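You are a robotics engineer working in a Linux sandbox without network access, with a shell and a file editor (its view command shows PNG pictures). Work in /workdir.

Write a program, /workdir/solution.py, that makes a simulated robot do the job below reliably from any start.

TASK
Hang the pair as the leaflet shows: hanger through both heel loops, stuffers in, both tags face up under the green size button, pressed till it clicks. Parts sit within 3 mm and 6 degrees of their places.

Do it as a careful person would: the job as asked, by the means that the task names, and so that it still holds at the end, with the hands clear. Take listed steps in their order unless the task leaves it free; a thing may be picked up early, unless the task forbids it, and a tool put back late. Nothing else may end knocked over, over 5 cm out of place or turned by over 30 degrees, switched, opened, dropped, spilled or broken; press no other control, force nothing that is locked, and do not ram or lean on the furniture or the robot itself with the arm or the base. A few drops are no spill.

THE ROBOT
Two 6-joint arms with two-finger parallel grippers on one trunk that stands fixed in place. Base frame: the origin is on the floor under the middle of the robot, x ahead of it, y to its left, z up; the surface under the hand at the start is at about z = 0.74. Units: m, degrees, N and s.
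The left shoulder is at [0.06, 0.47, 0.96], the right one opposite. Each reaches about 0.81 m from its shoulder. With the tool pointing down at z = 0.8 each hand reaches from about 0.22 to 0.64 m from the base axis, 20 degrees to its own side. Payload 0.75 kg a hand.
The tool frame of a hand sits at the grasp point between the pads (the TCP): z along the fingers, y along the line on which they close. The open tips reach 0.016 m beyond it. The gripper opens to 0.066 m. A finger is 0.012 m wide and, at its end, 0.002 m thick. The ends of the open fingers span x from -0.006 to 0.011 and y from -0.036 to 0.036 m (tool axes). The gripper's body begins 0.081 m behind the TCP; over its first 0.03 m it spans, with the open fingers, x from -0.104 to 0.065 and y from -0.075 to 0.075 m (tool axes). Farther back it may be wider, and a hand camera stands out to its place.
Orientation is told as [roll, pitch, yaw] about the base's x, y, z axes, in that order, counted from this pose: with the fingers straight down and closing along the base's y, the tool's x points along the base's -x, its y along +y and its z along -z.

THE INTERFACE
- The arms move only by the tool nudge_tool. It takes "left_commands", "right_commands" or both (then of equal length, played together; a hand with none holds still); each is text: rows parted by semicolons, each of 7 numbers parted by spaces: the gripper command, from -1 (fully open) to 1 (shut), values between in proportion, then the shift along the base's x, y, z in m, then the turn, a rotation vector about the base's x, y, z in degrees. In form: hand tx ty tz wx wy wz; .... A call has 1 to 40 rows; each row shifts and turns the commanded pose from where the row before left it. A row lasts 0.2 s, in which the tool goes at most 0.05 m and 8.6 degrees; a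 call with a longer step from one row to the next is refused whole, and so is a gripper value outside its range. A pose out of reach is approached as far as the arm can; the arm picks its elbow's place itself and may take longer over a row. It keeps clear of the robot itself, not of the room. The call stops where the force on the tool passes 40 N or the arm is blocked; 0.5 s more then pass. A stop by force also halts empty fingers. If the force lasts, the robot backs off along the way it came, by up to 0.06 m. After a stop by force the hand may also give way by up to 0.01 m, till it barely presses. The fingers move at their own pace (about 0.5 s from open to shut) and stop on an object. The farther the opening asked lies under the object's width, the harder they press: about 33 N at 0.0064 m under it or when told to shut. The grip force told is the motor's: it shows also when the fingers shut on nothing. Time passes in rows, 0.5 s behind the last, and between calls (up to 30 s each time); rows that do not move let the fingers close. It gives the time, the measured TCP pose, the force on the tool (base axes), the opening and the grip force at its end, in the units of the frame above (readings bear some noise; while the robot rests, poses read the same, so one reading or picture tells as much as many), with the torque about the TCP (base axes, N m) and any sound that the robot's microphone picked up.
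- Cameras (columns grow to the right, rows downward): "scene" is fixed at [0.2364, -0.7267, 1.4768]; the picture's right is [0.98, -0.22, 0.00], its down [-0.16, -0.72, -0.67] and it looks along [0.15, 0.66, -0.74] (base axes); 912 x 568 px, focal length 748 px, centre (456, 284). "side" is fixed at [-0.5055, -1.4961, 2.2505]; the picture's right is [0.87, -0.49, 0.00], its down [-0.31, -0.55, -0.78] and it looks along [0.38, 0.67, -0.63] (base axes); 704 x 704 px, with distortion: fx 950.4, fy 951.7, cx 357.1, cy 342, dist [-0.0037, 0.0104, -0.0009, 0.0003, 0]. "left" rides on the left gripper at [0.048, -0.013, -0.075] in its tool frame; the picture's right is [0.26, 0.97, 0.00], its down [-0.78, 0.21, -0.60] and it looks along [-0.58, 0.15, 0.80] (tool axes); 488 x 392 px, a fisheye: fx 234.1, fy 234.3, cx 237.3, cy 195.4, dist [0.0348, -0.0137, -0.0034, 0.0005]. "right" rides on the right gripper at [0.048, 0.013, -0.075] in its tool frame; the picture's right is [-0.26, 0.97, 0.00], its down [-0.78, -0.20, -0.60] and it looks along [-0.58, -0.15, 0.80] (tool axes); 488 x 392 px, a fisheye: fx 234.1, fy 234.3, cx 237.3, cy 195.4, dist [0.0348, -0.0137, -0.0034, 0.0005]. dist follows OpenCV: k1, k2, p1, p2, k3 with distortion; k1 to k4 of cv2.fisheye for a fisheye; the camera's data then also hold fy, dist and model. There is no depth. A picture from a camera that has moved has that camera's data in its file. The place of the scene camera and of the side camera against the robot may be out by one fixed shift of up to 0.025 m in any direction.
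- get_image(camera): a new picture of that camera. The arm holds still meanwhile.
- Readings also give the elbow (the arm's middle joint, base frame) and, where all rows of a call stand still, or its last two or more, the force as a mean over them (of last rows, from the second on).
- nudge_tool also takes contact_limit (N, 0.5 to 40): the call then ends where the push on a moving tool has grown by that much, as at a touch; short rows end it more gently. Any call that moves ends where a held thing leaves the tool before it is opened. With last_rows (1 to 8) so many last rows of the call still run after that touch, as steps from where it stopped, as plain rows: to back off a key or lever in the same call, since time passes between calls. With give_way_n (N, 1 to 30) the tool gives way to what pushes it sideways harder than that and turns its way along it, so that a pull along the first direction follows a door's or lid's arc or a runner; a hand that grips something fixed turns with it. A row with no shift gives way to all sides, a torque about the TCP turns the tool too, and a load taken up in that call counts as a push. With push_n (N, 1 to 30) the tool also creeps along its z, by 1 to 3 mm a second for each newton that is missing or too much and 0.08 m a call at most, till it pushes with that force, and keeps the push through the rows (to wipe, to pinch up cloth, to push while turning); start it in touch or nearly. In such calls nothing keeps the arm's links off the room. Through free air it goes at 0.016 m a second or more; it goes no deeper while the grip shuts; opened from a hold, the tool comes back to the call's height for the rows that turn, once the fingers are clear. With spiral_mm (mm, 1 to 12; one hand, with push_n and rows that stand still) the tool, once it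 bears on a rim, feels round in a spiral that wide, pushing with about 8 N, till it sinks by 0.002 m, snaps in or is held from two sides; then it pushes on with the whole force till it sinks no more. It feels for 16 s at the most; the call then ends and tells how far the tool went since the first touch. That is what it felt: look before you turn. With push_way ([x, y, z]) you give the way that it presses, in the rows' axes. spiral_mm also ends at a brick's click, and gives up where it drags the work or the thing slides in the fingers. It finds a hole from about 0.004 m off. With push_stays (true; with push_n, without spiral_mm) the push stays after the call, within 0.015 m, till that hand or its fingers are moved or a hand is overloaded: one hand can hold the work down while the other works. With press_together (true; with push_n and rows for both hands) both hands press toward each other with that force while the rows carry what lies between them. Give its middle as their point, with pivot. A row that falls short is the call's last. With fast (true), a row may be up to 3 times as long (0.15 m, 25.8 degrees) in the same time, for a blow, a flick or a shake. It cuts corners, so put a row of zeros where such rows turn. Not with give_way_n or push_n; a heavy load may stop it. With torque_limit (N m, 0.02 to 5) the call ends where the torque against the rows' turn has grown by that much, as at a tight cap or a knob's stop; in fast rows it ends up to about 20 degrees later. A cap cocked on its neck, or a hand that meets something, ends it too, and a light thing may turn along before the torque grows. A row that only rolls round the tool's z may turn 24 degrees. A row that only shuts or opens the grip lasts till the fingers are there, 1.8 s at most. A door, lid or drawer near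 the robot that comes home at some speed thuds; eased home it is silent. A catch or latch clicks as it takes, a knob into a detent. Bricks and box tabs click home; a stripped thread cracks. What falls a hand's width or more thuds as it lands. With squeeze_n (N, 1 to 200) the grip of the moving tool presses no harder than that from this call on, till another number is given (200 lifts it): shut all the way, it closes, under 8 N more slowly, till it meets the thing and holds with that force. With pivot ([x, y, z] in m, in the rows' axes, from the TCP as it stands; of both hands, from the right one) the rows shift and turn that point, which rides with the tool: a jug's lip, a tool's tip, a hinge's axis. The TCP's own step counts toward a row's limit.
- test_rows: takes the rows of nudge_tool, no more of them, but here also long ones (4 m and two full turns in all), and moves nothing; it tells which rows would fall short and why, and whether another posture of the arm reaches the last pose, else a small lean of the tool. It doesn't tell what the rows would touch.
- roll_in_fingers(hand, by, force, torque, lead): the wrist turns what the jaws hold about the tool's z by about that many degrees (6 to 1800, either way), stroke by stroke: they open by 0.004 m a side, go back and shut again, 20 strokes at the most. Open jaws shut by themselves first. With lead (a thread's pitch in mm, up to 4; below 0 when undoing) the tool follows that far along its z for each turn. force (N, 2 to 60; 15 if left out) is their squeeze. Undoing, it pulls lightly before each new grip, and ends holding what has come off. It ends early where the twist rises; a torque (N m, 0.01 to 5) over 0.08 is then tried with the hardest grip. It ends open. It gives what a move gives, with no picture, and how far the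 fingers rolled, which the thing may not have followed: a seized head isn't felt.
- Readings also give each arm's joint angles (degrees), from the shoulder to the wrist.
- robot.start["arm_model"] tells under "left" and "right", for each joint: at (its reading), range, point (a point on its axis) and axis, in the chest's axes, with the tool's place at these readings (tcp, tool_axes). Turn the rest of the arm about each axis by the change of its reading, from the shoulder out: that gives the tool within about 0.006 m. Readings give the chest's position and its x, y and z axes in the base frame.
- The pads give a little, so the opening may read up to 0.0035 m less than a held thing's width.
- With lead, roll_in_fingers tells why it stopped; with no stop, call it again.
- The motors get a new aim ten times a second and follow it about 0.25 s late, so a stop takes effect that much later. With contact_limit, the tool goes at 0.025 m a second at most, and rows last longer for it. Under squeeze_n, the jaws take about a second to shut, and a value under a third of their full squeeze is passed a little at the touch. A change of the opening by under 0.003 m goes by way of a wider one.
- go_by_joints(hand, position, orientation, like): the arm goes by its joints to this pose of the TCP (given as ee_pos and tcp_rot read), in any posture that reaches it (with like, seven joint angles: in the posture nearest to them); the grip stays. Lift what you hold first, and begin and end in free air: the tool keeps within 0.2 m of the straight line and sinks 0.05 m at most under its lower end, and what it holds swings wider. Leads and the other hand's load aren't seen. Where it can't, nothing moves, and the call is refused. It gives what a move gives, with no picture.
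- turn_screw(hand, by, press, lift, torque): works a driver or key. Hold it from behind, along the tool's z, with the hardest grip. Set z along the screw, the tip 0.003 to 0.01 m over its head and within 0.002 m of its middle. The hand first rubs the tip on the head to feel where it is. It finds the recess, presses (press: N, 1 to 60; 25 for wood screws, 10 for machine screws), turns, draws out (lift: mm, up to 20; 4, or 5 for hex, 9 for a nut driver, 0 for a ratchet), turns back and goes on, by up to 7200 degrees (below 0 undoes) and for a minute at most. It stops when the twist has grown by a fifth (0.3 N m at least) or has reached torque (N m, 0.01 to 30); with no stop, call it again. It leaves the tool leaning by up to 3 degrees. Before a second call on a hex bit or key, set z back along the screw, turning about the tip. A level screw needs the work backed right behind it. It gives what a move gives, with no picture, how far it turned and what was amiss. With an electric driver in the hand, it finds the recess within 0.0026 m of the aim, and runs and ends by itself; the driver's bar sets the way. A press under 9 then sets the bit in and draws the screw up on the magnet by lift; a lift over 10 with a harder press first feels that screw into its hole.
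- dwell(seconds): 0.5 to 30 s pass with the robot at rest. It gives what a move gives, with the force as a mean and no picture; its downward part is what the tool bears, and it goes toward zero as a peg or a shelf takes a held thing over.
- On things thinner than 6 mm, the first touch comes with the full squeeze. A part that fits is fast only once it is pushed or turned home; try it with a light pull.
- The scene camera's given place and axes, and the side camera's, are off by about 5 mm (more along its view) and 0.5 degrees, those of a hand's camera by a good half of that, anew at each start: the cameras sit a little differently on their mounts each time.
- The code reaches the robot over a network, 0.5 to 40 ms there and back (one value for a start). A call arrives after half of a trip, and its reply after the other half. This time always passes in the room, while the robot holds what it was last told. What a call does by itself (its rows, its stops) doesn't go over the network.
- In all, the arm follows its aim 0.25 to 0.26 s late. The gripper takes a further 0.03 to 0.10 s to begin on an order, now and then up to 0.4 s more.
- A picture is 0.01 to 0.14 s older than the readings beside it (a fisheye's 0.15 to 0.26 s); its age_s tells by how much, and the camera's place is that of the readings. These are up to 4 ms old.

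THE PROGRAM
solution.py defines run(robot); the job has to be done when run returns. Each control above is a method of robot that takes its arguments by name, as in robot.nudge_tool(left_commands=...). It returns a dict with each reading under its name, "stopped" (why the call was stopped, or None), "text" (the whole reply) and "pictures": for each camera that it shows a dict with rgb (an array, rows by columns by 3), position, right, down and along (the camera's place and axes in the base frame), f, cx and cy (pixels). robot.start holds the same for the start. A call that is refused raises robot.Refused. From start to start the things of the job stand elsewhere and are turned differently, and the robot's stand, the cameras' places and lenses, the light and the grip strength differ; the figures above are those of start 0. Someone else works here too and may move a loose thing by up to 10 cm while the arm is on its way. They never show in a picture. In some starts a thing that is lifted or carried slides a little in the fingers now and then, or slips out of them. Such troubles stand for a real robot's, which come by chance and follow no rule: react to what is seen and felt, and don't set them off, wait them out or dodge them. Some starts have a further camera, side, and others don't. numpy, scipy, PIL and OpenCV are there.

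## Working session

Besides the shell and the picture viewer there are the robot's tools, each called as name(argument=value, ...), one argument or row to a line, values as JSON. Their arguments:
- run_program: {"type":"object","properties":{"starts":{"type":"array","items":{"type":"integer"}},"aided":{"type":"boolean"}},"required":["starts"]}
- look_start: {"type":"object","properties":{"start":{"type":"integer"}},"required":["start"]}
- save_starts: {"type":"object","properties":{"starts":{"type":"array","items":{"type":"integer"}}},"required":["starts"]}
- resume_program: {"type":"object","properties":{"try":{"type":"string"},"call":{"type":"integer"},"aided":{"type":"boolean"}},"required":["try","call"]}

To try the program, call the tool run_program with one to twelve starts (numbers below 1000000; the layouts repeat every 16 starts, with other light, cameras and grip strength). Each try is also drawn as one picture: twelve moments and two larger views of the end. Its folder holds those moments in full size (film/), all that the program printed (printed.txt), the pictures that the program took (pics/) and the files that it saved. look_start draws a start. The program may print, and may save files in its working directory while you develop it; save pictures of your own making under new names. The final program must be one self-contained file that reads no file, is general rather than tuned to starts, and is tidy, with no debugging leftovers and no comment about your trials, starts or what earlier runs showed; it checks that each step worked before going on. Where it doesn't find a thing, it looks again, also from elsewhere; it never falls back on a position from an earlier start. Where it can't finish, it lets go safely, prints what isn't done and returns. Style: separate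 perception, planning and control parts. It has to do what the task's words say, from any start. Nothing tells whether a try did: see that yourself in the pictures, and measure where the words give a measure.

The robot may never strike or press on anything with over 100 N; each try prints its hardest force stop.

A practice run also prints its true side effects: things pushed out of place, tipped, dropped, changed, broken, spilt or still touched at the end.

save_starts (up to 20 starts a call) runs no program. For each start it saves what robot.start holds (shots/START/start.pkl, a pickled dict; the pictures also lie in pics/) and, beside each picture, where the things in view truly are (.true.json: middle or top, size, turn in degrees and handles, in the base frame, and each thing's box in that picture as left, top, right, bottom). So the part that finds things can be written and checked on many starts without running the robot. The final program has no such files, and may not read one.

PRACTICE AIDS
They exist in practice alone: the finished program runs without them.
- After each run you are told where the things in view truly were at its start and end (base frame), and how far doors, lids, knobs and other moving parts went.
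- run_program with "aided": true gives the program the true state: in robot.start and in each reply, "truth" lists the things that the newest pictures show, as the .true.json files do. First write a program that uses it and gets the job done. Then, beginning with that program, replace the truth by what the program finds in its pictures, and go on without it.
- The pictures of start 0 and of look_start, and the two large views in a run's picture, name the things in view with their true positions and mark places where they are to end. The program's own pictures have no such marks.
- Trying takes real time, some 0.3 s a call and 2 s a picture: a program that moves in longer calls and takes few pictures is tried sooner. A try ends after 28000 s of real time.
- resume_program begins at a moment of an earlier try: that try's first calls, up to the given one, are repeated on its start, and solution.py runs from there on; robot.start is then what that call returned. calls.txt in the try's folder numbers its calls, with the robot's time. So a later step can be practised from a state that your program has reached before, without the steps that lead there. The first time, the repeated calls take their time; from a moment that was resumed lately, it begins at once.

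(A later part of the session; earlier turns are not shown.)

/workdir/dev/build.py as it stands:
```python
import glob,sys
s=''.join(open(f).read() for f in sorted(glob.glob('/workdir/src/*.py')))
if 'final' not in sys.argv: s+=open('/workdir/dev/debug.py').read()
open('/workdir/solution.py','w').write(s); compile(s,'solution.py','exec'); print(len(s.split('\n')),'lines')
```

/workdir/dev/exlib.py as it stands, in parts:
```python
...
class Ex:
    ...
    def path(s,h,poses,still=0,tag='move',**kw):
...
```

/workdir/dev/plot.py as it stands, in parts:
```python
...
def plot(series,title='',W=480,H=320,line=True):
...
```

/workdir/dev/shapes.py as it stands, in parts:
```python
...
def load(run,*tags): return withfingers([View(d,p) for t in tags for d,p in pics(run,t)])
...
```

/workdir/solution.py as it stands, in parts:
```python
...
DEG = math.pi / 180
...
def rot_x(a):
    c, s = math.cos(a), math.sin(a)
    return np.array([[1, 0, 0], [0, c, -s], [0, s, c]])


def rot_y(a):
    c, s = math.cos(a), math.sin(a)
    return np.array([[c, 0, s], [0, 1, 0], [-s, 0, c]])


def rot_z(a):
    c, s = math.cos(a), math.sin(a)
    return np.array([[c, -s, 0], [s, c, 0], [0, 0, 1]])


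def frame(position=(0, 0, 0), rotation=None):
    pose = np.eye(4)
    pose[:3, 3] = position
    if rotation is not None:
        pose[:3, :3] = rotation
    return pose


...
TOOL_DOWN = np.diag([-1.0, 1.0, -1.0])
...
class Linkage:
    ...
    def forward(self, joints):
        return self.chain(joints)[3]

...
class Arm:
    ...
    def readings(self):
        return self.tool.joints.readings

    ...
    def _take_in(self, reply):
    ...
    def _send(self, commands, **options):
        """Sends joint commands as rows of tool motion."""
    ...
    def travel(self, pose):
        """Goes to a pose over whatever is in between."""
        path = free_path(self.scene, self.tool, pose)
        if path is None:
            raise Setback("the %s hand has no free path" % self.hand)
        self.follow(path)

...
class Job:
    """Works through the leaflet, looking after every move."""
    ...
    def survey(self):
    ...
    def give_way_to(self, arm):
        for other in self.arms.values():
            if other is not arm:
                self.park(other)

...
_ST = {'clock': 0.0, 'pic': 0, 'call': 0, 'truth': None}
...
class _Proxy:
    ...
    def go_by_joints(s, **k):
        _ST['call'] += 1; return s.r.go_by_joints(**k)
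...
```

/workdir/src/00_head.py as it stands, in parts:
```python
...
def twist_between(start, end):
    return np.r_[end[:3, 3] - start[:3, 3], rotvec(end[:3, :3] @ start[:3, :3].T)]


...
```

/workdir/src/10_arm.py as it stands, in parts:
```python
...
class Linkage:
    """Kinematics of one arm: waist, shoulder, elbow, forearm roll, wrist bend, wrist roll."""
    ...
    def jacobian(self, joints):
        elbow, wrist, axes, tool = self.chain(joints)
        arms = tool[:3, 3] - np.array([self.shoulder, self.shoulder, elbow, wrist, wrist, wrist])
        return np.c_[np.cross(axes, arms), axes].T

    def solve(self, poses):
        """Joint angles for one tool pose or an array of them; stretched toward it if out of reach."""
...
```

```bash
cd /workdir; cat dev/plot.py; cat > dev/a1.py <<'E'
import re,sys,numpy as np
np.set_printoptions(suppress=True,precision=2,linewidth=200)
for s in (1,8):
  for hand in 'lr':
    rows=[];prev=None
    for l in open('/workdir/runs/011_start%d/log.txt'%s):
        if ' mv '+hand not in l: continue
        v=[np.array(x.split(),float) for x in re.findall(r'\[([^\]]*)\]',l)]
        dq,qe,lo,hi=v[2:6]
        if ' n1 ' in l and prev is not None:
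            plo,phi=prev; way=np.sign(dq)*(np.abs(dq)>=0.02)
            rows.append(np.c_[dq*(way!=0)+(plo+phi)/2+way*(phi-plo)/2, dq*(way!=0)+(plo+phi)/2, dq+qe])
        prev=lo,hi
    r=np.array(rows)
    for j in range(6):
        e,c,m=r[:,j].T; best=[]
        for w in np.arange(0,1.3,.01):
            for o in np.arange(-1.3,.4,.01):
                q=np.clip(0,e-o-w,e-o+w); q=np.clip(q,c-o-w,c-o+w)
                best.append((np.sqrt(np.mean((q-m)**2)),w,o))
        print(s,hand,j,len(m),'rms %.3f half %.2f centre %.2f'%min(best),' std m %.2f'%m.std())
E
python dev/a1.py
```

```text
import numpy as np, cv2
COL=[(200,0,0),(0,150,0),(0,0,220),(200,120,0),(160,0,160),(0,150,150)]
def plot(series,title='',W=480,H=320,line=True):
    im=np.full((H,W,3),255,np.uint8); X=np.concatenate([s[0] for s in series]); Y=np.concatenate([s[1] for s in series])
    x0,x1,y0,y1=X.min(),X.max()+1e-9,Y.min(),Y.max()+1e-9
    f=lambda x,y:(int(40+(x-x0)/(x1-x0)*(W-50)),int(H-20-(y-y0)/(y1-y0)*(H-45)))
    for t in np.linspace(0,1,5):
        y=y0+t*(y1-y0); x=x0+t*(x1-x0); cv2.line(im,f(x0,y),f(x1,y),(225,225,225)); cv2.line(im,f(x,y0),f(x,y1),(225,225,225))
        cv2.putText(im,'%.2f'%y,(0,f(x0,y)[1]),0,.35,(0,0,0),1,16); cv2.putText(im,'%.2f'%x,(f(x,y0)[0]-22,H-5),0,.35,(0,0,0),1,16)
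    for k,s in enumerate(series):
        p=[f(x,y) for x,y in zip(s[0],s[1])]
        for a in p: cv2.circle(im,a,2,COL[k%6],-1,16)
        if line:
            for a,b in zip(p,p[1:]): cv2.line(im,a,b,COL[k%6],1,16)
    cv2.putText(im,title,(60,14),0,.45,(0,0,0),1,16); return im
1 l 0 34 rms 0.084 half 0.07 centre 0.10  std m 0.23
1 l 1 34 rms 0.037 half 1.11 centre -1.14  std m 0.13
1 l 2 34 rms 0.103 half 0.35 centre -0.47  std m 0.22
1 l 3 34 rms 0.115 half 0.11 centre 0.00  std m 0.38
1 l 4 34 rms 0.128 half 0.10 centre 0.07  std m 0.41
1 l 5 34 rms 0.147 half 0.08 centre 0.11  std m 0.47
1 r 0 64 rms 0.070 half 0.03 centre -0.05  std m 0.20
1 r 1 64 rms 0.141 half 1.29 centre -1.30  std m 0.28
1 r 2 64 rms 0.143 half 0.30 centre -0.59  std m 0.44
1 r 3 64 rms 0.163 half 0.05 centre -0.02  std m 0.45
1 r 4 64 rms 0.178 half 0.10 centre 0.08  std m 0.61
1 r 5 64 rms 0.199 half 0.16 centre -0.11  std m 0.60
8 l 0 34 rms 0.074 half 0.01 centre -0.01  std m 0.18
8 l 1 34 rms 0.040 half 0.96 centre -1.14  std m 0.06
8 l 2 34 rms 0.086 half 0.31 centre -0.33  std m 0.28
8 l 3 34 rms 0.133 half 0.11 centre -0.01  std m 0.41
8 l 4 34 rms 0.139 half 0.14 centre 0.02  std m 0.50
8 l 5 34 rms 0.162 half 0.12 centre 0.03  std m 0.51
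8 r 0 67 rms 0.073 half 0.03 centre 0.04  std m 0.21
8 r 1 67 rms 0.137 half 1.00 centre -0.98  std m 0.26
8 r 2 67 rms 0.146 half 0.29 centre -0.30  std m 0.46
8 r 3 67 rms 0.152 half 0.13 centre -0.06  std m 0.48
8 r 4 67 rms 0.182 half 0.15 centre -0.13  std m 0.60
8 r 5 67 rms 0.214 half 0.14 centre 0.05  std m 0.57
```

```bash
cd /workdir; cat > dev/e8.py <<'E'


def run(robot):
    import pickle
    raw=robot; robot=_Proxy(robot); job=Job(robot); rng=np.random.default_rng(0)
    job.survey(); out=[]
    arm=job.arms['right']; job.give_way_to(arm); P=frame((.45,-.1,.9),rot_z(.3)@rot_x(.15)@rot_y(-.3)@TOOL_DOWN); arm.travel(P)
    base=arm.command.copy(); L=arm.tool.linkage
    def gbj(c):
        T=L.forward(c); e=Rotation.from_matrix(T[:3,:3]@TOOL_DOWN).as_euler('xyz',degrees=True)
        r=raw.go_by_joints(hand='right',position=[float(x) for x in T[:3,3]],orientation=[float(x) for x in e],like=[float(x) for x in c/DEG]); arm.command=c; arm._take_in(r); return r
    for mode in 'ABCD':
        x=np.zeros(6); gbj(base)
        for k in range(40):
            x=0.6*x+rng.normal(0,1,6)*np.array([.3,1.0,.5,.4,.4,.4])*DEG; c=base+x
            if mode=='A': r=gbj(c)
            else:
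                W=np.array([0,1,0,0,0,0])*DEG*np.sign(c[1]-arm.command[1])
                if mode=='B': arm._send([c,c])
                if mode=='C': arm._send([c,c-.7*W,c,c])
                if mode=='D': arm._send([c,c-.7*W,c-.5*W,c,c,c,c,c,c])
                r=_ST['last']
            out.append((mode,c,arm.readings.copy(),np.array(r['right_joint angles'])*DEG,r['clock']))
    pickle.dump(out,open('out.pkl','wb'))
E
python dev/build.py; cat dev/e8.py >> solution.py
```

```text
2190 lines
```

run_program(
  starts=[1],
)

```text
start 1: the program crashed; ended at 28 s after 8 calls; force stops 0; side effects: none; picture: runs/012_start1/film.png
truly, at the start (base frame, m): studded hanger middle [0.352, 0.294, 0.771], turned -81.0 degrees; kraft tag middle [0.377, 0.196, 0.763], turned -81.0 degrees; barcode tag middle [0.388, 0.132, 0.763], turned -81.0 degrees; light blue trainer middle [0.434, -0.474, 0.782], turned -94.0 degrees; pulp stuffer middle [0.261, -0.169, 0.772], turned 27.0 degrees; light blue trainer middle [0.401, -0.258, 0.782], turned -164.0 degrees; pulp stuffer middle [0.601, -0.306, 0.772], turned 46.0 degrees; green size button middle [0.263, 0.268, 0.748], turned 163.0 degrees; shoe strap middle [0.403, -0.268, 0.802], turned to -0.0 degrees (shut 0.0, open 110.0); tag rest middle [0.372, 0.231, 0.751], turned -81.0 degrees; yellow size button middle [0.47, 0.22, 0.748], turned -90.0 degrees; shoe strap middle [0.443, -0.474, 0.802], turned to -0.0 degrees (shut 0.0, open 110.0); red size button middle [0.51, 0.28, 0.748], turned -90.0 degrees; leaflet middle [0.721, 0.06, 0.873], turned -74.0 degrees
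truly, at the end (base frame, m): studded hanger middle [0.352, 0.294, 0.771], turned -81.0 degrees; kraft tag middle [0.377, 0.196, 0.763], turned -81.0 degrees; barcode tag middle [0.388, 0.132, 0.763], turned -81.0 degrees; light blue trainer middle [0.434, -0.474, 0.782], turned -94.0 degrees; pulp stuffer middle [0.261, -0.169, 0.772], turned 27.0 degrees; light blue trainer middle [0.401, -0.258, 0.782], turned -164.0 degrees; pulp stuffer middle [0.601, -0.306, 0.772], turned 46.0 degrees; green size button middle [0.263, 0.268, 0.748], turned 163.0 degrees; shoe strap middle [0.403, -0.268, 0.802], turned to -0.0 degrees (shut 0.0, open 110.0); leaflet middle [0.721, 0.06, 0.873], turned -74.0 degrees; yellow size button middle [0.47, 0.22, 0.748], turned -90.0 degrees; tag rest middle [0.372, 0.231, 0.751], turned -81.0 degrees; shoe strap middle [0.443, -0.474, 0.802], turned to -0.0 degrees (shut 0.0, open 110.0); red size button middle [0.51, 0.28, 0.748], turned -90.0 degrees
truly, parts that move: shoe strap turns from 0 (shut) to 110 (open) degrees: -0 at the start, -0 to -0 on the way, -0 at the end; shoe strap turns from 0 (shut) to 110 (open) degrees: -0 at the start, -0 to -0 on the way, -0 at the end; shoe strap turns from 0 (shut) to 110 (open) degrees: -0 at the start, -0 to -0 on the way, -0 at the end
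Traceback (most recent call last):
  File "solution.py", line 2202, in run
    x=np.zeros(6); gbj(base)
                   ~~~^^^^^^
  File "solution.py", line 2200, in gbj
    r=raw.go_by_joints(hand='right',position=[float(x) for x in T[:3,3]],orientation=[float(x) for x in e],like=[float(x) for x in c/DEG]); arm.command=c; arm._take_in(r); return r
Refused: like must be a list of 7 entries
```

```bash
cd /workdir; sed -i 's|like=\[float(x) for x in c/DEG\]|like=[float(x) for x in np.insert(c,2,0)/DEG]|' dev/e8.py; python dev/build.py; cat dev/e8.py >> solution.py; grep -n "go_by" runs/012_start1/calls.txt | cut -c1-300
```

```text
2190 lines
1:1 9.3 s go_by_joints
3:3 15.0 s go_by_joints
```

run_program(
  starts=[1],
)

```text
start 1: the program ran to its end; ended at 260 s after 171 calls; force stops 0; side effects: none; picture: runs/013_start1/film.png
truly, at the start (base frame, m): studded hanger middle [0.352, 0.294, 0.771], turned -81.0 degrees; kraft tag middle [0.377, 0.196, 0.763], turned -81.0 degrees; barcode tag middle [0.388, 0.132, 0.763], turned -81.0 degrees; light blue trainer middle [0.434, -0.474, 0.782], turned -94.0 degrees; pulp stuffer middle [0.261, -0.169, 0.772], turned 27.0 degrees; light blue trainer middle [0.401, -0.258, 0.782], turned -164.0 degrees; pulp stuffer middle [0.601, -0.306, 0.772], turned 46.0 degrees; green size button middle [0.263, 0.268, 0.748], turned 163.0 degrees; shoe strap middle [0.403, -0.268, 0.802], turned to -0.0 degrees (shut 0.0, open 110.0); tag rest middle [0.372, 0.231, 0.751], turned -81.0 degrees; yellow size button middle [0.47, 0.22, 0.748], turned -90.0 degrees; shoe strap middle [0.443, -0.474, 0.802], turned to -0.0 degrees (shut 0.0, open 110.0); red size button middle [0.51, 0.28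, 0.748], turned -90.0 degrees; leaflet middle [0.721, 0.06, 0.873], turned -74.0 degrees
truly, at the end (base frame, m): studded hanger middle [0.352, 0.294, 0.771], turned -81.0 degrees; kraft tag middle [0.377, 0.196, 0.763], turned -81.0 degrees; barcode tag middle [0.388, 0.132, 0.763], turned -81.0 degrees; light blue trainer middle [0.434, -0.474, 0.782], turned -94.0 degrees; pulp stuffer middle [0.261, -0.169, 0.772], turned 27.0 degrees; light blue trainer middle [0.401, -0.258, 0.782], turned -164.0 degrees; pulp stuffer middle [0.601, -0.306, 0.772], turned 46.0 degrees; green size button middle [0.263, 0.268, 0.748], turned 163.0 degrees; shoe strap middle [0.403, -0.268, 0.802], turned to -0.0 degrees (shut 0.0, open 110.0); leaflet middle [0.721, 0.06, 0.873], turned -74.0 degrees; yellow size button middle [0.47, 0.22, 0.748], turned -90.0 degrees; tag rest middle [0.372, 0.231, 0.751], turned -81.0 degrees; shoe strap middle [0.443, -0.474, 0.802], turned to -0.0 degrees (shut 0.0, open 110.0); red size button middle [0.51, 0.28, 0.748], turned -90.0 degrees
truly, parts that move: shoe strap turns from 0 (shut) to 110 (open) degrees: -0 at the start, -0 to -0 on the way, -0 at the end; shoe strap turns from 0 (shut) to 110 (open) degrees: -0 at the start, -0 to -0 on the way, -0 at the end; shoe strap turns from 0 (shut) to 110 (open) degrees: -0 at the start, -0 to -0 on the way, -0 at the end
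```

```bash
cd /workdir; cat > dev/a2.py <<'E'
import pickle,sys,numpy as np,cv2
sys.path.insert(0,'/workdir/dev'); from plot import plot
np.set_printoptions(suppress=True,precision=2,linewidth=200); D=np.pi/180
o=pickle.load(open(sys.argv[1],'rb')); ims=[]
for mode in sorted(set(x[0] for x in o)):
    r=[x for x in o if x[0]==mode]; c=np.array([x[1] for x in r])/D; q=np.array([x[2] for x in r])/D; qa=np.delete(np.array([x[3] for x in r]),2,1)/D
    print(mode,'time per call %.2f'%np.diff([x[4] for x in r]).mean(),'pose vs joint reading',(q-qa).std(0))
    row=[]
    for j in range(6):
        e=c[1:,j]-q[:-1,j]; m=np.diff(q[:,j]); best=[]
        for w in np.arange(0,1.5,.01):
            for off in np.arange(-1.5,.4,.01): best.append((np.sqrt(np.mean((np.clip(0,e-off-w,e-off+w)-m)**2)),w,off))
        print('   ',j,'rms %.3f half %.2f centre %.2f'%min(best)); row.append(plot([(e,e-m)],'%s q%d lead after vs lead'%(mode,j),320,240,False))
    ims.append(np.hstack(row))
cv2.imwrite('/workdir/v/a2.png',np.vstack(ims))
E
python dev/a2.py runs/013_start1/out.pkl
```

```text
A time per call 0.75 pose vs joint reading [0.03 0.03 0.05 0.05 0.06 0.06]
    0 rms 0.054 half 0.13 centre 0.01
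    1 rms 0.076 half 1.20 centre -1.43
    2 rms 0.104 half 0.44 centre -0.39
    3 rms 0.169 half 0.14 centre -0.01
    4 rms 0.169 half 0.25 centre 0.00
    5 rms 0.178 half 0.18 centre -0.03
B time per call 0.93 pose vs joint reading [0.03 0.05 0.04 0.04 0.06 0.06]
    0 rms 0.079 half 0.11 centre -0.01
    1 rms 0.063 half 1.09 centre -1.45
    2 rms 0.128 half 0.43 centre -0.38
    3 rms 0.167 half 0.09 centre 0.03
    4 rms 0.196 half 0.17 centre -0.04
    5 rms 0.197 half 0.10 centre -0.01
C time per call 1.33 pose vs joint reading [0.03 0.04 0.05 0.05 0.07 0.07]
    0 rms 0.058 half 0.06 centre -0.02
    1 rms 0.069 half 1.27 centre -1.17
    2 rms 0.164 half 0.23 centre -0.45
    3 rms 0.144 half 0.03 centre 0.04
    4 rms 0.187 half 0.07 centre -0.09
    5 rms 0.201 half 0.08 centre -0.05
D time per call 2.33 pose vs joint reading [0.03 0.03 0.05 0.05 0.06 0.06]
    0 rms 0.055 half 0.06 centre -0.01
    1 rms 0.112 half 1.11 centre -1.38
    2 rms 0.112 half 0.17 centre -0.38
    3 rms 0.146 half 0.06 centre 0.10
    4 rms 0.163 half 0.04 centre -0.05
    5 rms 0.195 half 0.03 centre -0.09
```

View /workdir/v/a2.png

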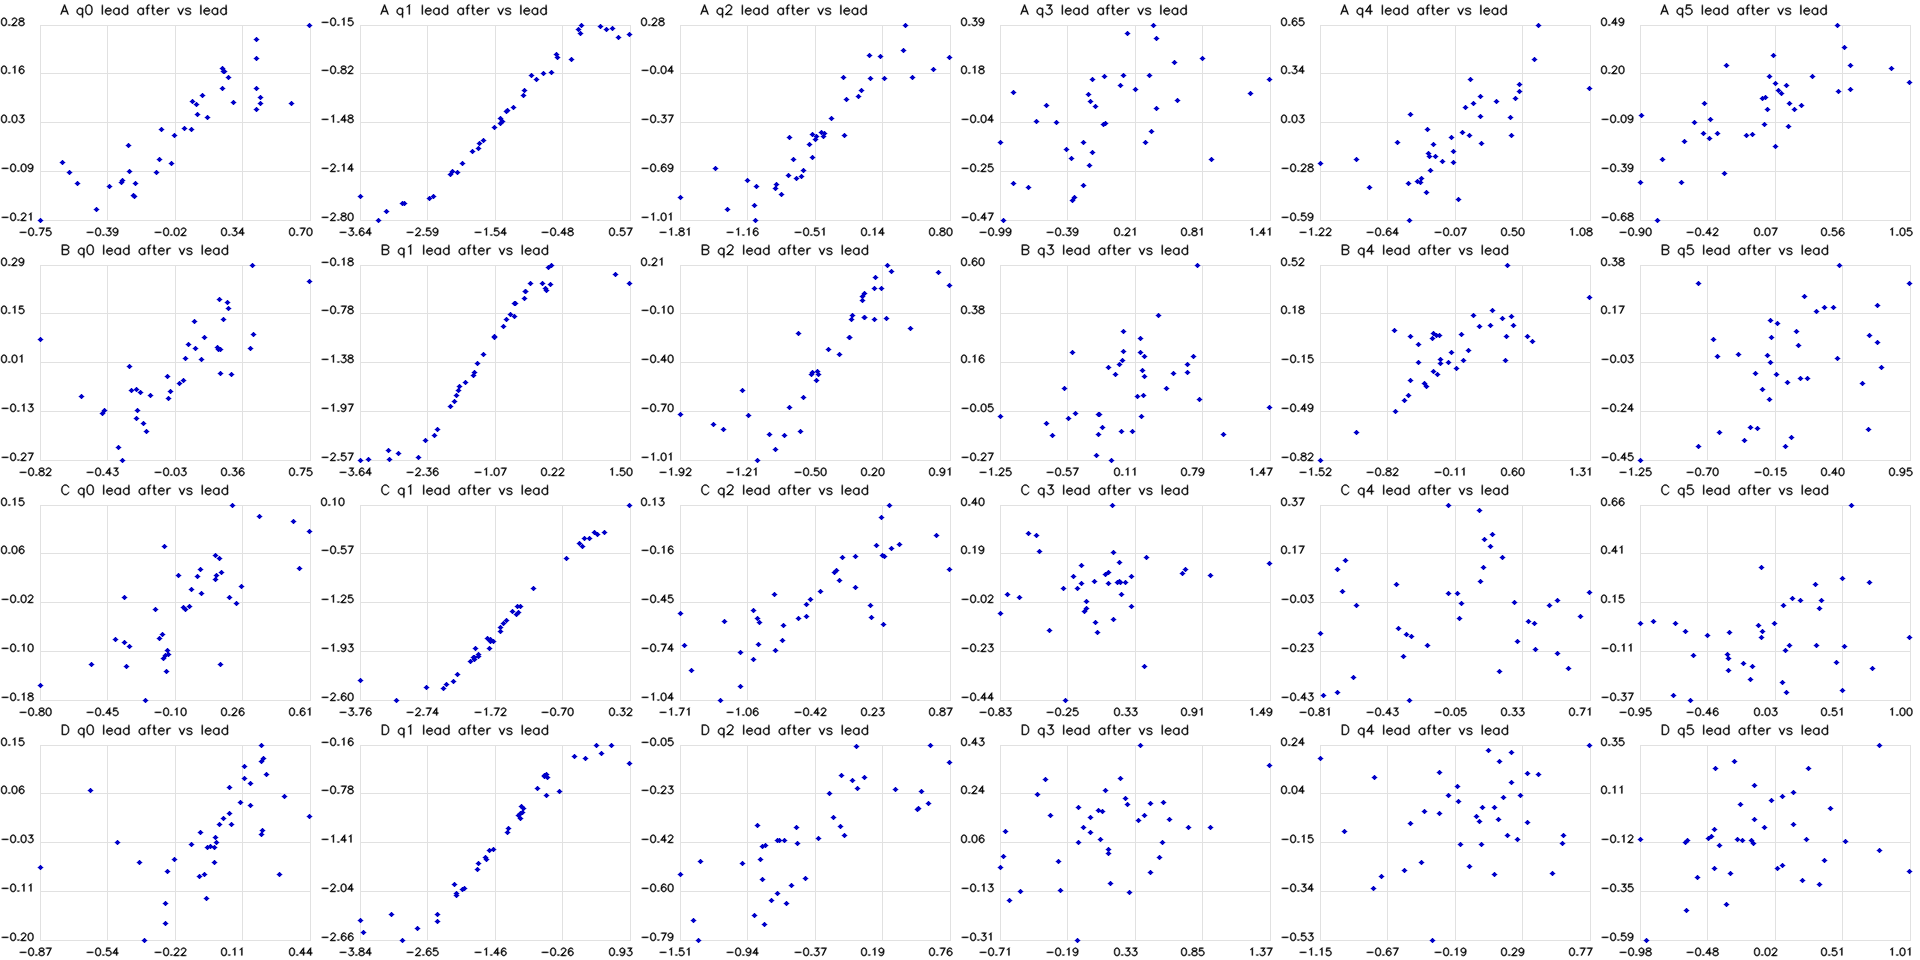

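```bash
cd /workdir; cat > dev/a3.py <<'E'
import pickle,sys,numpy as np,cv2
sys.path.insert(0,'/workdir/dev'); from plot import plot
np.set_printoptions(suppress=True,precision=2,linewidth=200); D=np.pi/180
o=pickle.load(open(sys.argv[1],'rb')); ims=[]
S={}
for mode in sorted(set(x[0] for x in o)):
    r=[x for x in o if x[0]==mode]; S[mode]=np.array([x[1] for x in r])/D, np.array([x[2] for x in r])/D
for f in (lambda c,q:(c,q),lambda c,q:(q,c-q),lambda c,q:(np.diff(c),np.diff(q))):
    ims.append(np.hstack([plot([f(c[:,j],q[:,j]) for c,q in S.values()],'q%d'%j,480,400,False) for j in (0,3,4,5)]))
cv2.imwrite('/workdir/v/a2.png',np.vstack(ims))
for m,(c,q) in S.items(): print(m); print(np.corrcoef((c-q).T)); 
E
python dev/a3.py runs/013_start1/out.pkl
```

```text
A
[[ 1.    0.11  0.22 -0.2   0.12  0.11]
 [ 0.11  1.   -0.17  0.06  0.28  0.09]
 [ 0.22 -0.17  1.    0.12 -0.32 -0.31]
 [-0.2   0.06  0.12  1.    0.17 -0.43]
 [ 0.12  0.28 -0.32  0.17  1.    0.19]
 [ 0.11  0.09 -0.31 -0.43  0.19  1.  ]]
B
[[ 1.   -0.06 -0.   -0.44 -0.09  0.32]
 [-0.06  1.   -0.25 -0.25 -0.04  0.09]
 [-0.   -0.25  1.    0.03 -0.26 -0.04]
 [-0.44 -0.25  0.03  1.    0.1  -0.66]
 [-0.09 -0.04 -0.26  0.1   1.   -0.19]
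 [ 0.32  0.09 -0.04 -0.66 -0.19  1.  ]]
C
[[ 1.    0.16 -0.22 -0.16 -0.06  0.41]
 [ 0.16  1.   -0.05 -0.15  0.12  0.07]
 [-0.22 -0.05  1.    0.02 -0.46  0.13]
 [-0.16 -0.15  0.02  1.   -0.19 -0.63]
 [-0.06  0.12 -0.46 -0.19  1.   -0.13]
 [ 0.41  0.07  0.13 -0.63 -0.13  1.  ]]
D
[[ 1.    0.2   0.22 -0.2   0.01  0.3 ]
 [ 0.2   1.   -0.08 -0.14  0.24  0.25]
 [ 0.22 -0.08  1.   -0.26 -0.12  0.26]
 [-0.2  -0.14 -0.26  1.   -0.09 -0.74]
 [ 0.01  0.24 -0.12 -0.09  1.    0.09]
 [ 0.3   0.25  0.26 -0.74  0.09  1.  ]]
```

View /workdir/v/a2.png

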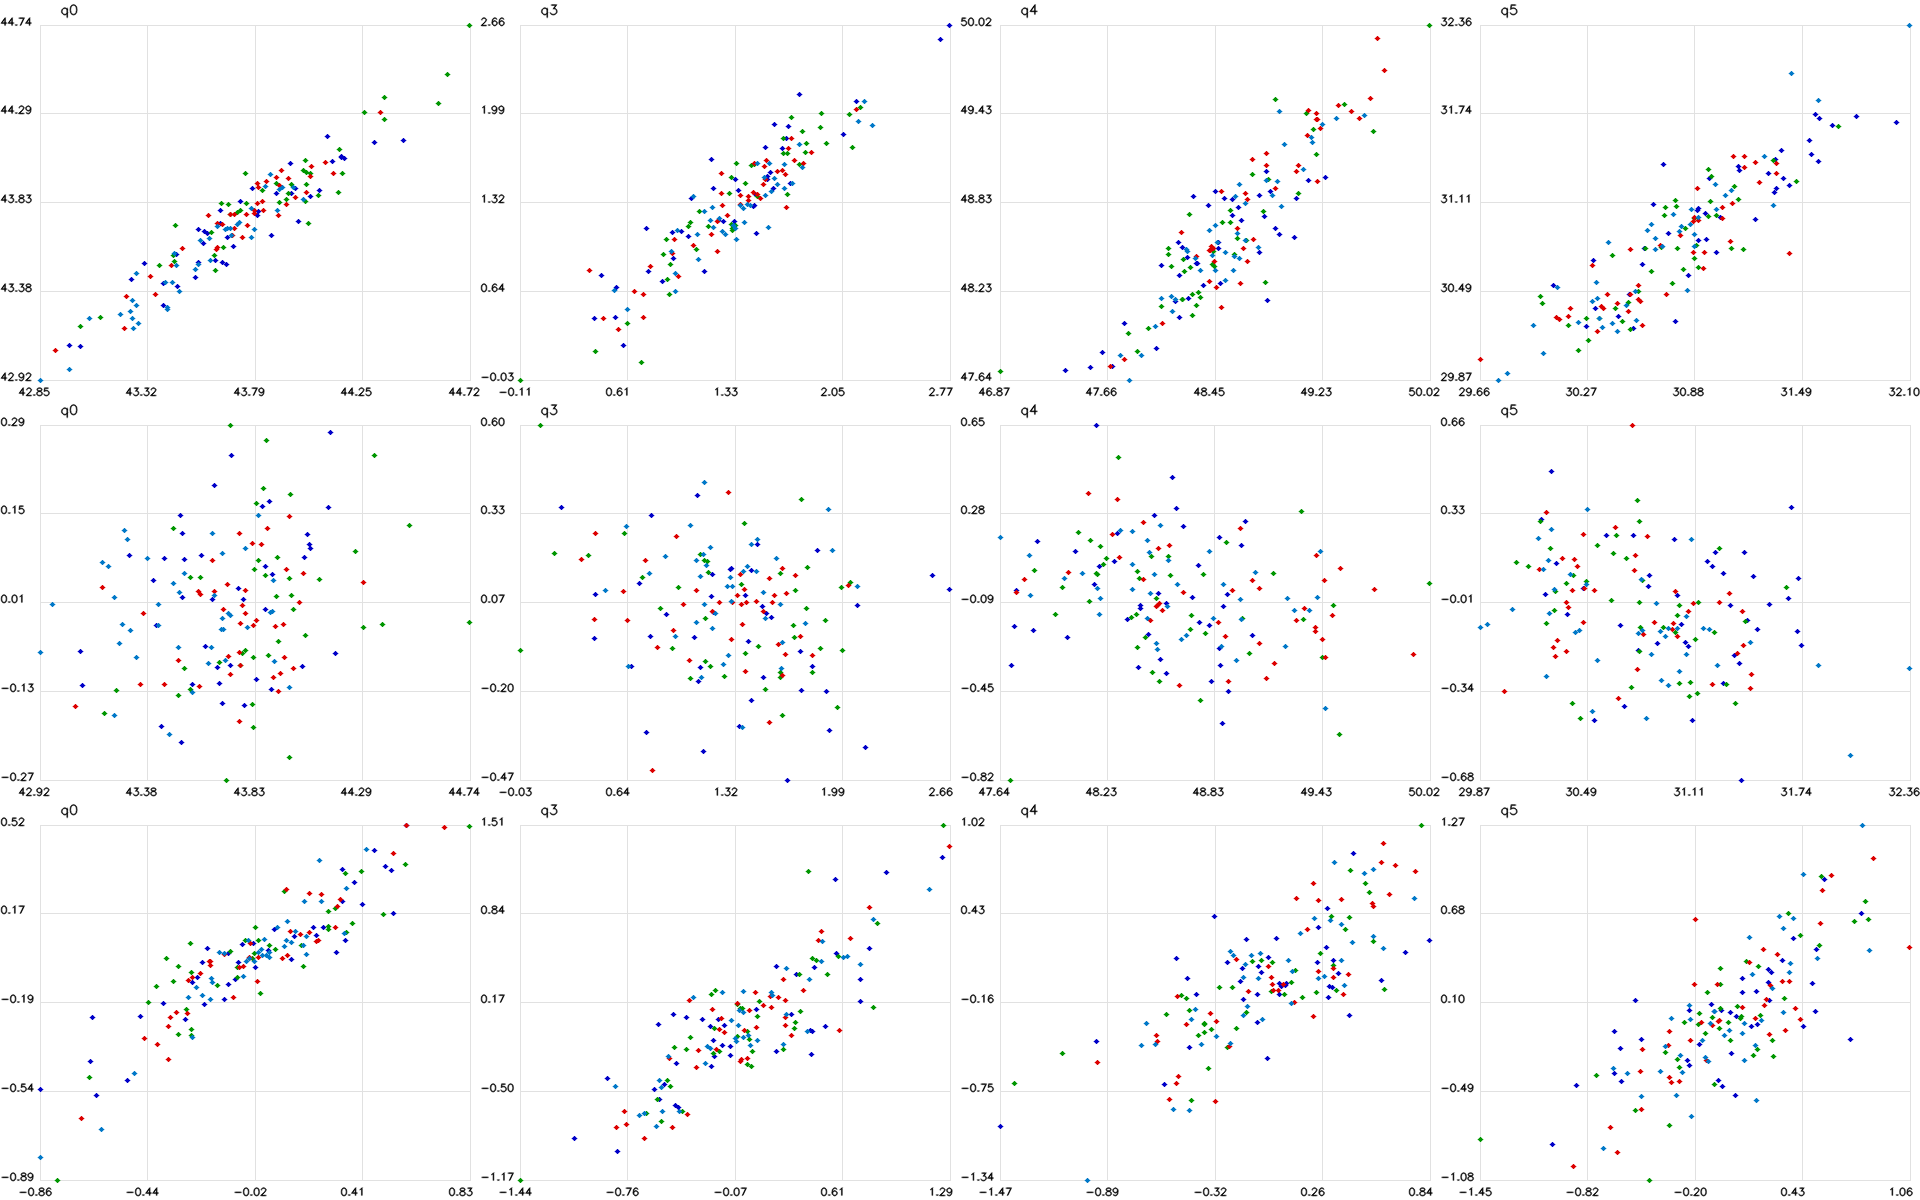

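```bash
cd /workdir; cat dev/lib.py; cat > dev/a4.py <<'E'
import pickle,sys,numpy as np,cv2
sys.path.insert(0,'/workdir/dev'); from plot import plot
from lib import *
np.set_printoptions(suppress=True,precision=2,linewidth=200); D=np.pi/180
o=pickle.load(open(sys.argv[1],'rb')); L=Linkage('right')
for mode in sorted(set(x[0] for x in o)):
    r=[x for x in o if x[0]==mode]; c,q=np.array([x[1] for x in r])/D, np.array([x[2] for x in r])/D
    J=L.jacobian(c.mean(0)*D)*D; J[:3]*=1000; J[3:]/=D
    R=(c-q); X=np.c_[c[1:]-q[:-1],np.ones(len(c)-1)]
    print(mode)
    for j in (0,2,3,4,5):
        b,res,*_=np.linalg.lstsq(X,R[1:,j],rcond=None); print('  ',j,b,'std %.3f -> %.3f'%(R[1:,j].std(),np.sqrt(res[0]/(len(X)-7))))
    if mode in 'AC':
        for k in range(14): print('     ',c[k+1]-c[k], R[k+1], q[k+1]-q[k])
print(J)
E
python dev/a4.py runs/013_start1/out.pkl
```

```text
import sys,glob,os
ROOT='/workdir'
def load(upto='99'):
    g={'__name__':'sol'}
    import types; m=types.ModuleType('sol'); sys.modules['sol']=m
    for f in sorted(glob.glob(ROOT+'/src/*.py')):
        if os.path.basename(f)[:2]<=upto: exec(compile(open(f).read(),f,'exec'),m.__dict__)
    return mTraceback (most recent call last):
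  File "/workdir/dev/a4.py", line 5, in <module>
    o=pickle.load(open(sys.argv[1],'rb')); L=Linkage('right')
                                             ^^^^^^^
NameError: name 'Linkage' is not defined
```

```bash
cd /workdir; sed -i 's/^from lib import \*/import lib; S=lib.load("10"); Linkage=S.Linkage/' dev/a4.py; python dev/a4.py runs/013_start1/out.pkl
```

```text
A
   0 [ 0.32  0.01 -0.01  0.01 -0.01 -0.    0.02] std 0.124 -> 0.063
   2 [ 0.05 -0.02  0.53 -0.   -0.07  0.04 -0.23] std 0.343 -> 0.157
   3 [ 0.08 -0.01  0.01  0.19  0.04 -0.1  -0.03] std 0.210 -> 0.190
   4 [ 0.1   0.03 -0.06  0.01  0.38  0.01 -0.02] std 0.262 -> 0.190
   5 [ 0.02  0.   -0.08  0.11 -0.01  0.38 -0.04] std 0.238 -> 0.162
      [ 0.38  1.   -0.48 -0.52 -0.16 -0.04] [ 0.12 -0.22 -0.6  -0.04 -0.11 -0.17] [ 0.29 -0.02  0.07 -0.45 -0.14  0.04]
      [-0.86 -0.57 -0.56 -0.1  -0.07 -0.17] [-0.21 -0.81 -0.75  0.03 -0.22 -0.16] [-0.53  0.03 -0.4  -0.17  0.04 -0.18]
      [ 0.3   0.92  0.22  0.78 -0.09  0.17] [ 0.08 -0.17 -0.45  0.24 -0.01  0.05] [ 0.01  0.28 -0.08  0.57 -0.29 -0.05]
      [ 0.33 -0.4  -0.17 -0.45  0.03  0.05] [ 0.07 -0.55 -0.68  0.08  0.13  0.1 ] [ 0.34 -0.02  0.06 -0.29 -0.11  0.  ]
      [-0.38 -0.54  0.19  0.32  0.29  0.08] [-0.12 -1.11 -0.46  0.02 -0.05  0.02] [-0.19  0.02 -0.04  0.38  0.46  0.16]
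      [-0.12 -0.24  0.58  0.57 -0.42  0.51] [-0.12 -1.33  0.07  0.06 -0.36  0.09] [-0.12 -0.03  0.05  0.54 -0.11  0.44]
      [ 0.53  0.76  0.09 -0.38  0.84  0.49] [ 0.24 -0.6  -0.07 -0.37  0.23  0.35] [0.17 0.03 0.23 0.05 0.25 0.22]
      [ 0.45  0.99  0.1  -0.59 -0.08 -0.23] [ 0.28 -0.32 -0.07 -0.47  0.07  0.08] [ 0.42  0.72  0.1  -0.49  0.08  0.04]
      [-0.65 -0.32  0.1   0.41 -0.52 -0.67] [-0.13 -0.8   0.08  0.16 -0.59 -0.21] [-0.25  0.15 -0.06 -0.22  0.13 -0.37]
      [-0.14 -1.76  0.71 -0.23  0.29 -0.24] [-0.09 -2.51  0.07 -0.05 -0.17 -0.16] [-0.18 -0.05  0.73 -0.02 -0.13 -0.29]
      [ 0.52  1.43 -0.13 -0.82  0.06  0.23] [ 0.1  -1.05 -0.15  0.09 -0.07 -0.24] [ 0.34 -0.02  0.09 -0.96 -0.04  0.31]
      [ 0.14 -1.08  0.52 -0.14 -0.25  0.24] [ 0.16 -2.16  0.28 -0.04 -0.42 -0.11] [ 0.08  0.03  0.09 -0.01  0.1   0.11]
      [-0.2   1.97 -0.51  0.19 -0.03 -0.67] [-0.07 -0.15 -0.45  0.35  0.08 -0.68] [ 0.03 -0.03  0.23 -0.2  -0.53 -0.1 ]
      [-0.52 -0.19 -0.11  0.89 -0.17  0.71] [-0.09 -0.63 -0.51  0.09 -0.15  0.18] [-0.5   0.29 -0.05  1.15  0.07 -0.15]
B
   0 [ 0.3   0.01 -0.01  0.02 -0.   -0.03  0.01] std 0.127 -> 0.096
   2 [-0.04 -0.03  0.48  0.02 -0.09 -0.04 -0.22] std 0.353 -> 0.183
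   3 [-0.05 -0.02  0.04  0.12  0.03  0.04  0.04] std 0.181 -> 0.182
   4 [-0.09  0.   -0.05 -0.03  0.36 -0.1  -0.05] std 0.250 -> 0.166
   5 [-0.11  0.02 -0.06  0.01 -0.05  0.19 -0.04] std 0.216 -> 0.203
C
   0 [ 0.2   0.   -0.01  0.01 -0.04  0.02 -0.02] std 0.081 -> 0.057
   2 [ 0.    0.01  0.35 -0.    0.03 -0.08 -0.28] std 0.271 -> 0.181
   3 [ 0.11 -0.03 -0.05  0.04 -0.02  0.02 -0.02] std 0.148 -> 0.153
   4 [ 0.02  0.02  0.    0.01  0.07 -0.01 -0.03] std 0.198 -> 0.215
   5 [-0.06  0.01  0.07  0.04 -0.05  0.08  0.01] std 0.210 -> 0.213
      [-0.28 -1.05  0.78 -0.01 -0.2   0.24] [-0.08 -1.79 -0.13 -0.06 -0.43  0.16] [-0.1   0.    0.44 -0.04  0.12  0.21]
      [ 0.11 -0.96  0.36 -0.76  0.11  0.36] [ 0.04 -2.43 -0.17 -0.07 -0.16  0.28] [-0.   -0.33  0.4  -0.76 -0.16  0.24]
      [-0.4   0.46  0.29  0.48 -0.53 -0.34] [-0.01 -2.   -0.47 -0.3   0.01  0.33] [-0.35  0.03  0.59  0.71 -0.7  -0.4 ]
      [ 0.53  0.21 -0.48  0.28  0.65 -0.2 ] [ 0.12 -1.76 -0.57  0.07 -0.09 -0.08] [ 0.4  -0.02 -0.38 -0.08  0.75  0.22]
      [-0.14 -0.03 -0.55 -0.06  0.62 -0.22] [-0.02 -1.78 -0.75 -0.15 -0.03 -0.15] [ 0.   -0.01 -0.37  0.16  0.56 -0.15]
      [ 0.58  1.72 -0.92 -0.04 -0.01 -0.05] [ 0.04 -0.28 -0.71  0.09  0.   -0.18] [ 0.52  0.22 -0.96 -0.28 -0.04 -0.02]
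      [-0.45 -1.08  0.68 -0.17  0.59  0.39] [-0.08 -1.4  -0.18 -0.05 -0.3   0.16] [-0.33  0.03  0.15 -0.04  0.89  0.05]
      [-0.08  1.04  0.35  0.25 -0.51  0.84] [-0.11 -0.36 -0.11  0.15 -0.16 -0.04] [-0.05  0.    0.28  0.05 -0.65  1.04]
      [ 0.23 -1.03 -0.89  0.15 -0.63 -0.91] [ 0.06 -1.41 -0.5   0.09 -0.41  0.04] [ 0.06  0.02 -0.51  0.21 -0.38 -0.98]
      [-0.19 -0.13  0.89  0.05  0.4  -0.35] [-0.1  -1.5  -0.11 -0.09 -0.04 -0.21] [-0.03 -0.05  0.5   0.24  0.02 -0.1 ]
      [-0.04 -0.24  0.33 -0.03  0.24  0.08] [-0.13 -1.79  0.06  0.14 -0.32 -0.19] [-0.01  0.05  0.16 -0.27  0.52  0.06]
      [ 0.09  0.15 -0.86  0.   -0.31 -0.51] [-0.03 -1.6  -0.41  0.4  -0.34 -0.35] [-0.01 -0.04 -0.4  -0.25 -0.28 -0.36]
      [ 0.24 -0.69 -0.32 -0.22 -0.    1.06] [ 0.15 -2.25 -0.68  0.07 -0.26  0.25] [ 0.06 -0.04 -0.04  0.11 -0.08  0.46]
      [-0.2   0.42  0.92  0.23  0.37 -0.16] [-0.02 -1.75 -0.58 -0.04  0.22  0.13] [-0.03 -0.07  0.82  0.34 -0.11 -0.04]
D
   0 [ 0.13  0.01  0.   -0.01  0.03 -0.02  0.02] std 0.080 -> 0.073
   2 [-0.03 -0.02  0.26  0.01 -0.    0.   -0.32] std 0.189 -> 0.126
   3 [ 0.17 -0.03 -0.04  0.11  0.    0.03  0.04] std 0.151 -> 0.143
   4 [-0.18  0.05  0.04  0.04  0.11  0.    0.03] std 0.169 -> 0.168
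   5 [-0.29  0.06  0.07 -0.15  0.03  0.07  0.02] std 0.197 -> 0.164
[[-6.56 -0.67 -3.7  -1.78 -2.4  -0.  ]
 [ 6.81 -0.64 -3.52  1.91 -2.2  -0.  ]
 [ 0.   -9.46 -6.13  0.06 -1.23 -0.  ]
 [ 0.   -0.69 -0.69  0.68 -0.68  0.24]
 [ 0.    0.73  0.73  0.64  0.73  0.26]
 [ 1.    0.    0.   -0.35  0.02 -0.94]]
```

```bash
cd /workdir; cat > dev/a5.py <<'E'
import pickle,sys,numpy as np,cv2
sys.path.insert(0,'/workdir/dev'); from plot import plot
import lib; S=lib.load("10"); Linkage=S.Linkage
from scipy.spatial.transform import Rotation as Ro
np.set_printoptions(suppress=True,precision=3,linewidth=200); D=np.pi/180
o=pickle.load(open(sys.argv[1],'rb')); L=Linkage('right')
c,q=np.array([x[1] for x in o]), np.array([x[2] for x in o])
r=c-q; r[:,1]=0; r[:,2]=0.0
Tc=np.array([L.forward(x) for x in c]); Tq=np.array([L.forward(x) for x in c-r])
def pars(T):
    R=T[:,:3,:3]; A=R@S.TOOL_DOWN
    return dict(pos=T[:,:3,3],rv=Ro.from_matrix(A).as_rotvec(),rv0=Ro.from_matrix(R).as_rotvec(),eu=Ro.from_matrix(A).as_euler('xyz'),EU=Ro.from_matrix(A).as_euler('XYZ'),qu=Ro.from_matrix(A).as_quat(),R=R.reshape(-1,9),q=np.array([L.solve(t) for t in T]))
pc=pars(Tc)
for k,v in pc.items():
    for i in range(v.shape[1]):
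        best=[]
        for per in np.geomspace(v[:,i].std()/8+1e-9,v[:,i].std()*3+1e-8,400):
            X=np.c_[np.cos(2*np.pi*v[:,i]/per),np.sin(2*np.pi*v[:,i]/per)]; Y=r[:,[0,3,4,5]]; Y=(Y-Y.mean(0))/Y.std(0)
            best.append((np.sum((X.T@Y/len(Y))**2)*2,per))
        print(k,i,'%.2f period %.5f'%max(best),end=' | ')
    print()
E
python dev/a5.py runs/013_start1/out.pkl
```

```text
pos 0 0.13 period 0.00147 | pos 1 0.12 period 0.00139 | pos 2 0.14 period 0.00209 | 
rv 0 0.19 period 0.00200 | rv 1 0.16 period 0.00303 | rv 2 0.12 period 0.00243 | 
rv0 0 0.14 period 0.00267 | rv0 1 0.16 period 0.00290 | rv0 2 0.11 period 0.00405 | 
eu 0 0.14 period 0.00253 | eu 1 0.14 period 0.00489 | eu 2 0.15 period 0.00343 | 
EU 0 0.11 period 0.00223 | EU 1 0.13 period 0.00622 | EU 2 0.11 period 0.00223 | 
qu 0 0.19 period 0.00098 | qu 1 0.15 period 0.00149 | qu 2 0.12 period 0.00069 | qu 3 0.10 period 0.00032 | 
R 0 0.14 period 0.00185 | R 1 0.20 period 0.00140 | R 2 0.13 period 0.00604 | R 3 0.13 period 0.00772 | R 4 0.14 period 0.00131 | R 5 0.15 period 0.00216 | R 6 0.16 period 0.00268 | R 7 0.09 period 0.00232 | R 8 0.16 period 0.00155 | 
q 0 0.15 period 0.00359 | q 1 0.18 period 0.00310 | q 2 0.19 period 0.00217 | q 3 0.13 period 0.00175 | q 4 0.16 period 0.00133 | q 5 0.15 period 0.00644 | 
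```

```bash
cd /workdir; cat > dev/a6.py <<'E'
import pickle,sys,numpy as np,cv2
sys.path.insert(0,'/workdir/dev'); from plot import plot
import lib; S=lib.load("10"); Linkage=S.Linkage
np.set_printoptions(suppress=True,precision=2,linewidth=200); D=np.pi/180
o=pickle.load(open(sys.argv[1],'rb')); L=Linkage('right')
c,q=np.array([x[1] for x in o]), np.array([x[2] for x in o])
r=c-q; T0=L.forward(c.mean(0))
d=np.array([S.twist_between(T0,L.forward(x)) for x in c]); Y=r[:,[0,3,4,5]]; Y=(Y-Y.mean(0))/Y.std(0)
for name,v,mx,st in (('rot',d[:,3:]/D,5,.12),):
    g=np.arange(-mx,mx,st); best=[]
    for a in g[g>=0]:
        K=np.array(np.meshgrid([a],g,g)).reshape(3,-1).T; E=np.exp(2j*np.pi*K@v.T); s=2*np.sum(np.abs(E@Y/len(Y))**2,1); i=s.argmax(); best.append((s[i],*K[i]))
    print(np.array(sorted(best)[::-1][:6]))
J=L.jacobian(c.mean(0))
# Cartesian form of residuals, solving for q1,q2 parts as free
print(np.linalg.eigh(np.cov((r[:,[0,3,5]]/D).T)))
print(np.linalg.inv(J)[:,3:]); print(np.linalg.inv(J)[:,:3]*1e-3/D)
for m in range(4):
    x=r[40*m:40*m+40]/D; print('autocorr',[round(np.corrcoef(x[1:,j],x[:-1,j])[0,1],2) for j in (0,3,4,5)])
E
python dev/a6.py runs/013_start1/out.pkl; cat dev/e5.py dev/e6.py; ls runs
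```

```text
[[ 0.38  2.68 -1.28 -3.8 ]
 [ 0.34  2.56 -1.4  -3.8 ]
 [ 0.3   2.8  -1.16 -3.68]
 [ 0.3   4.36 -3.08  1.  ]
 [ 0.27  3.88 -0.92 -3.92]
 [ 0.27  4.48 -2.96  1.12]]
EighResult(eigenvalues=array([0.01, 0.02, 0.07]), eigenvectors=array([[ 0.98, -0.14,  0.15],
       [ 0.2 ,  0.79, -0.58],
       [-0.03,  0.6 ,  0.8 ]]))
[[-0.29 -0.27 -0.15]
 [-0.35  0.37  0.01]
 [ 0.78 -0.8  -0.02]
 [ 1.06  0.97  0.54]
 [-1.1   1.16  0.03]
 [-0.73 -0.63 -1.43]]
[[-0.08  0.09 -0.  ]
 [ 0.13  0.13 -0.07]
 [-0.22 -0.21 -0.09]
 [ 0.04 -0.04 -0.  ]
 [ 0.09  0.09  0.16]
 [-0.1   0.11  0.  ]]
autocorr [np.float64(0.04), np.float64(-0.06), np.float64(0.09), np.float64(0.13)]
autocorr [np.float64(0.08), np.float64(-0.1), np.float64(0.33), np.float64(0.17)]
autocorr [np.float64(0.01), np.float64(-0.06), np.float64(0.18), np.float64(0.2)]
autocorr [np.float64(0.4), np.float64(0.13), np.float64(-0.09), np.float64(0.06)]
def run(robot):
    e=Ex(robot)
    try:
        e.jmove('right',np.array([0.33,-0.3,1.0]),rpy2R([0,0,0]))
        e.jmove('left',np.array([0.36,0.08,0.95]),rpy2R([0,-45,0]))
        for g in (-1,-0.5,0,0.4,0.75,1):
            e.move('left',e.cmd['left'][0],grip=g,still=4); e.pic('left','gap')
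        e.jmove('right',np.array([0.36,-0.15,0.95]),rpy2R([0,-45,0]))
        for g in (-1,-0.5,0,0.4,0.75,1):
            e.move('right',e.cmd['right'][0],grip=g,still=4); e.pic('right','gap')
        e.grip['right']=-1; e.grip['left']=-0.3
        e.jmove('right',np.array([0.33,-0.3,1.0]),rpy2R([0,0,0]))
        p=np.array([0.33,0.08,0.95])
        e.jmove('left',p,rpy2R([0,0,0]))
        b=e.view('right',p+[0,0,0.03],0.17,[0.1,1,-0.15],off=(0,-0.3),zmin=0.85)
        e.jmove('right',b[1],b[2],still=1)
        for yaw in (0,45,90,-45,-90,-135,-180):
            if ik('left',p,rpy2R([0,0,yaw])) is None: print('no',yaw); continue
            e.jmove('left',p,rpy2R([0,0,yaw]),still=1); e.pic('right','other')
    finally:
        e.save()
import pickle
def run(robot):
    L=[]; h='left'; K=Linkage(h)
    rep=robot.go_by_joints(hand=h,position=[0.36,0.25,0.90],orientation=[5,10,-20])
    print(rep['text'][:200])
    def go(tag,rows):
        rep=robot.nudge_tool(left_commands='; '.join('-1 '+' '.join('%.6f'%v for v in r) for r in rows))
        L.append((tag,np.array(rows),{k:v for k,v in rep.items() if k.startswith('left') or k=='clock'}))
    Z=[0]*6
    go('0',[Z])
    for tag,st in (('rz',[0,0,0,0,0,.15]),('ty',[0,.0003,0,0,0,0]),('rx',[0,0,0,.15,0,0])):
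        st=np.array(st); go(tag+'p',[st*8]*2)
        for k in range(14): go(tag,[st])
        for k in range(14): go(tag+'-',[-st])
    rng=np.random.default_rng(0); c=K.solve(frame([0.36,0.25,0.90],Rotation.from_euler('xyz',[5,10,-20],degrees=True).as_matrix()@TOOL_DOWN)); 
    for k in range(40):
        n=c+rng.normal(0,1,6)*DEG*np.array([.5,1.2,.8,.7,.7,.7])*(rng.random(6)<.6); t=twist_between(K.forward(c),K.forward(n)); c=n
        go('rnd',[np.r_[t[:3],t[3:]/DEG]])
        if k%4==0: go('still',[Z]*3)
    pickle.dump(L,open('e6.pkl','wb'))
002_start5
003_start0
004_start0
005_start0
006_start1
006_start4
006_start6
007_start0
008_start1
008_start8
009_start1
010_start1
010_start8
011_start1
011_start8
012_start1
013_start1
```

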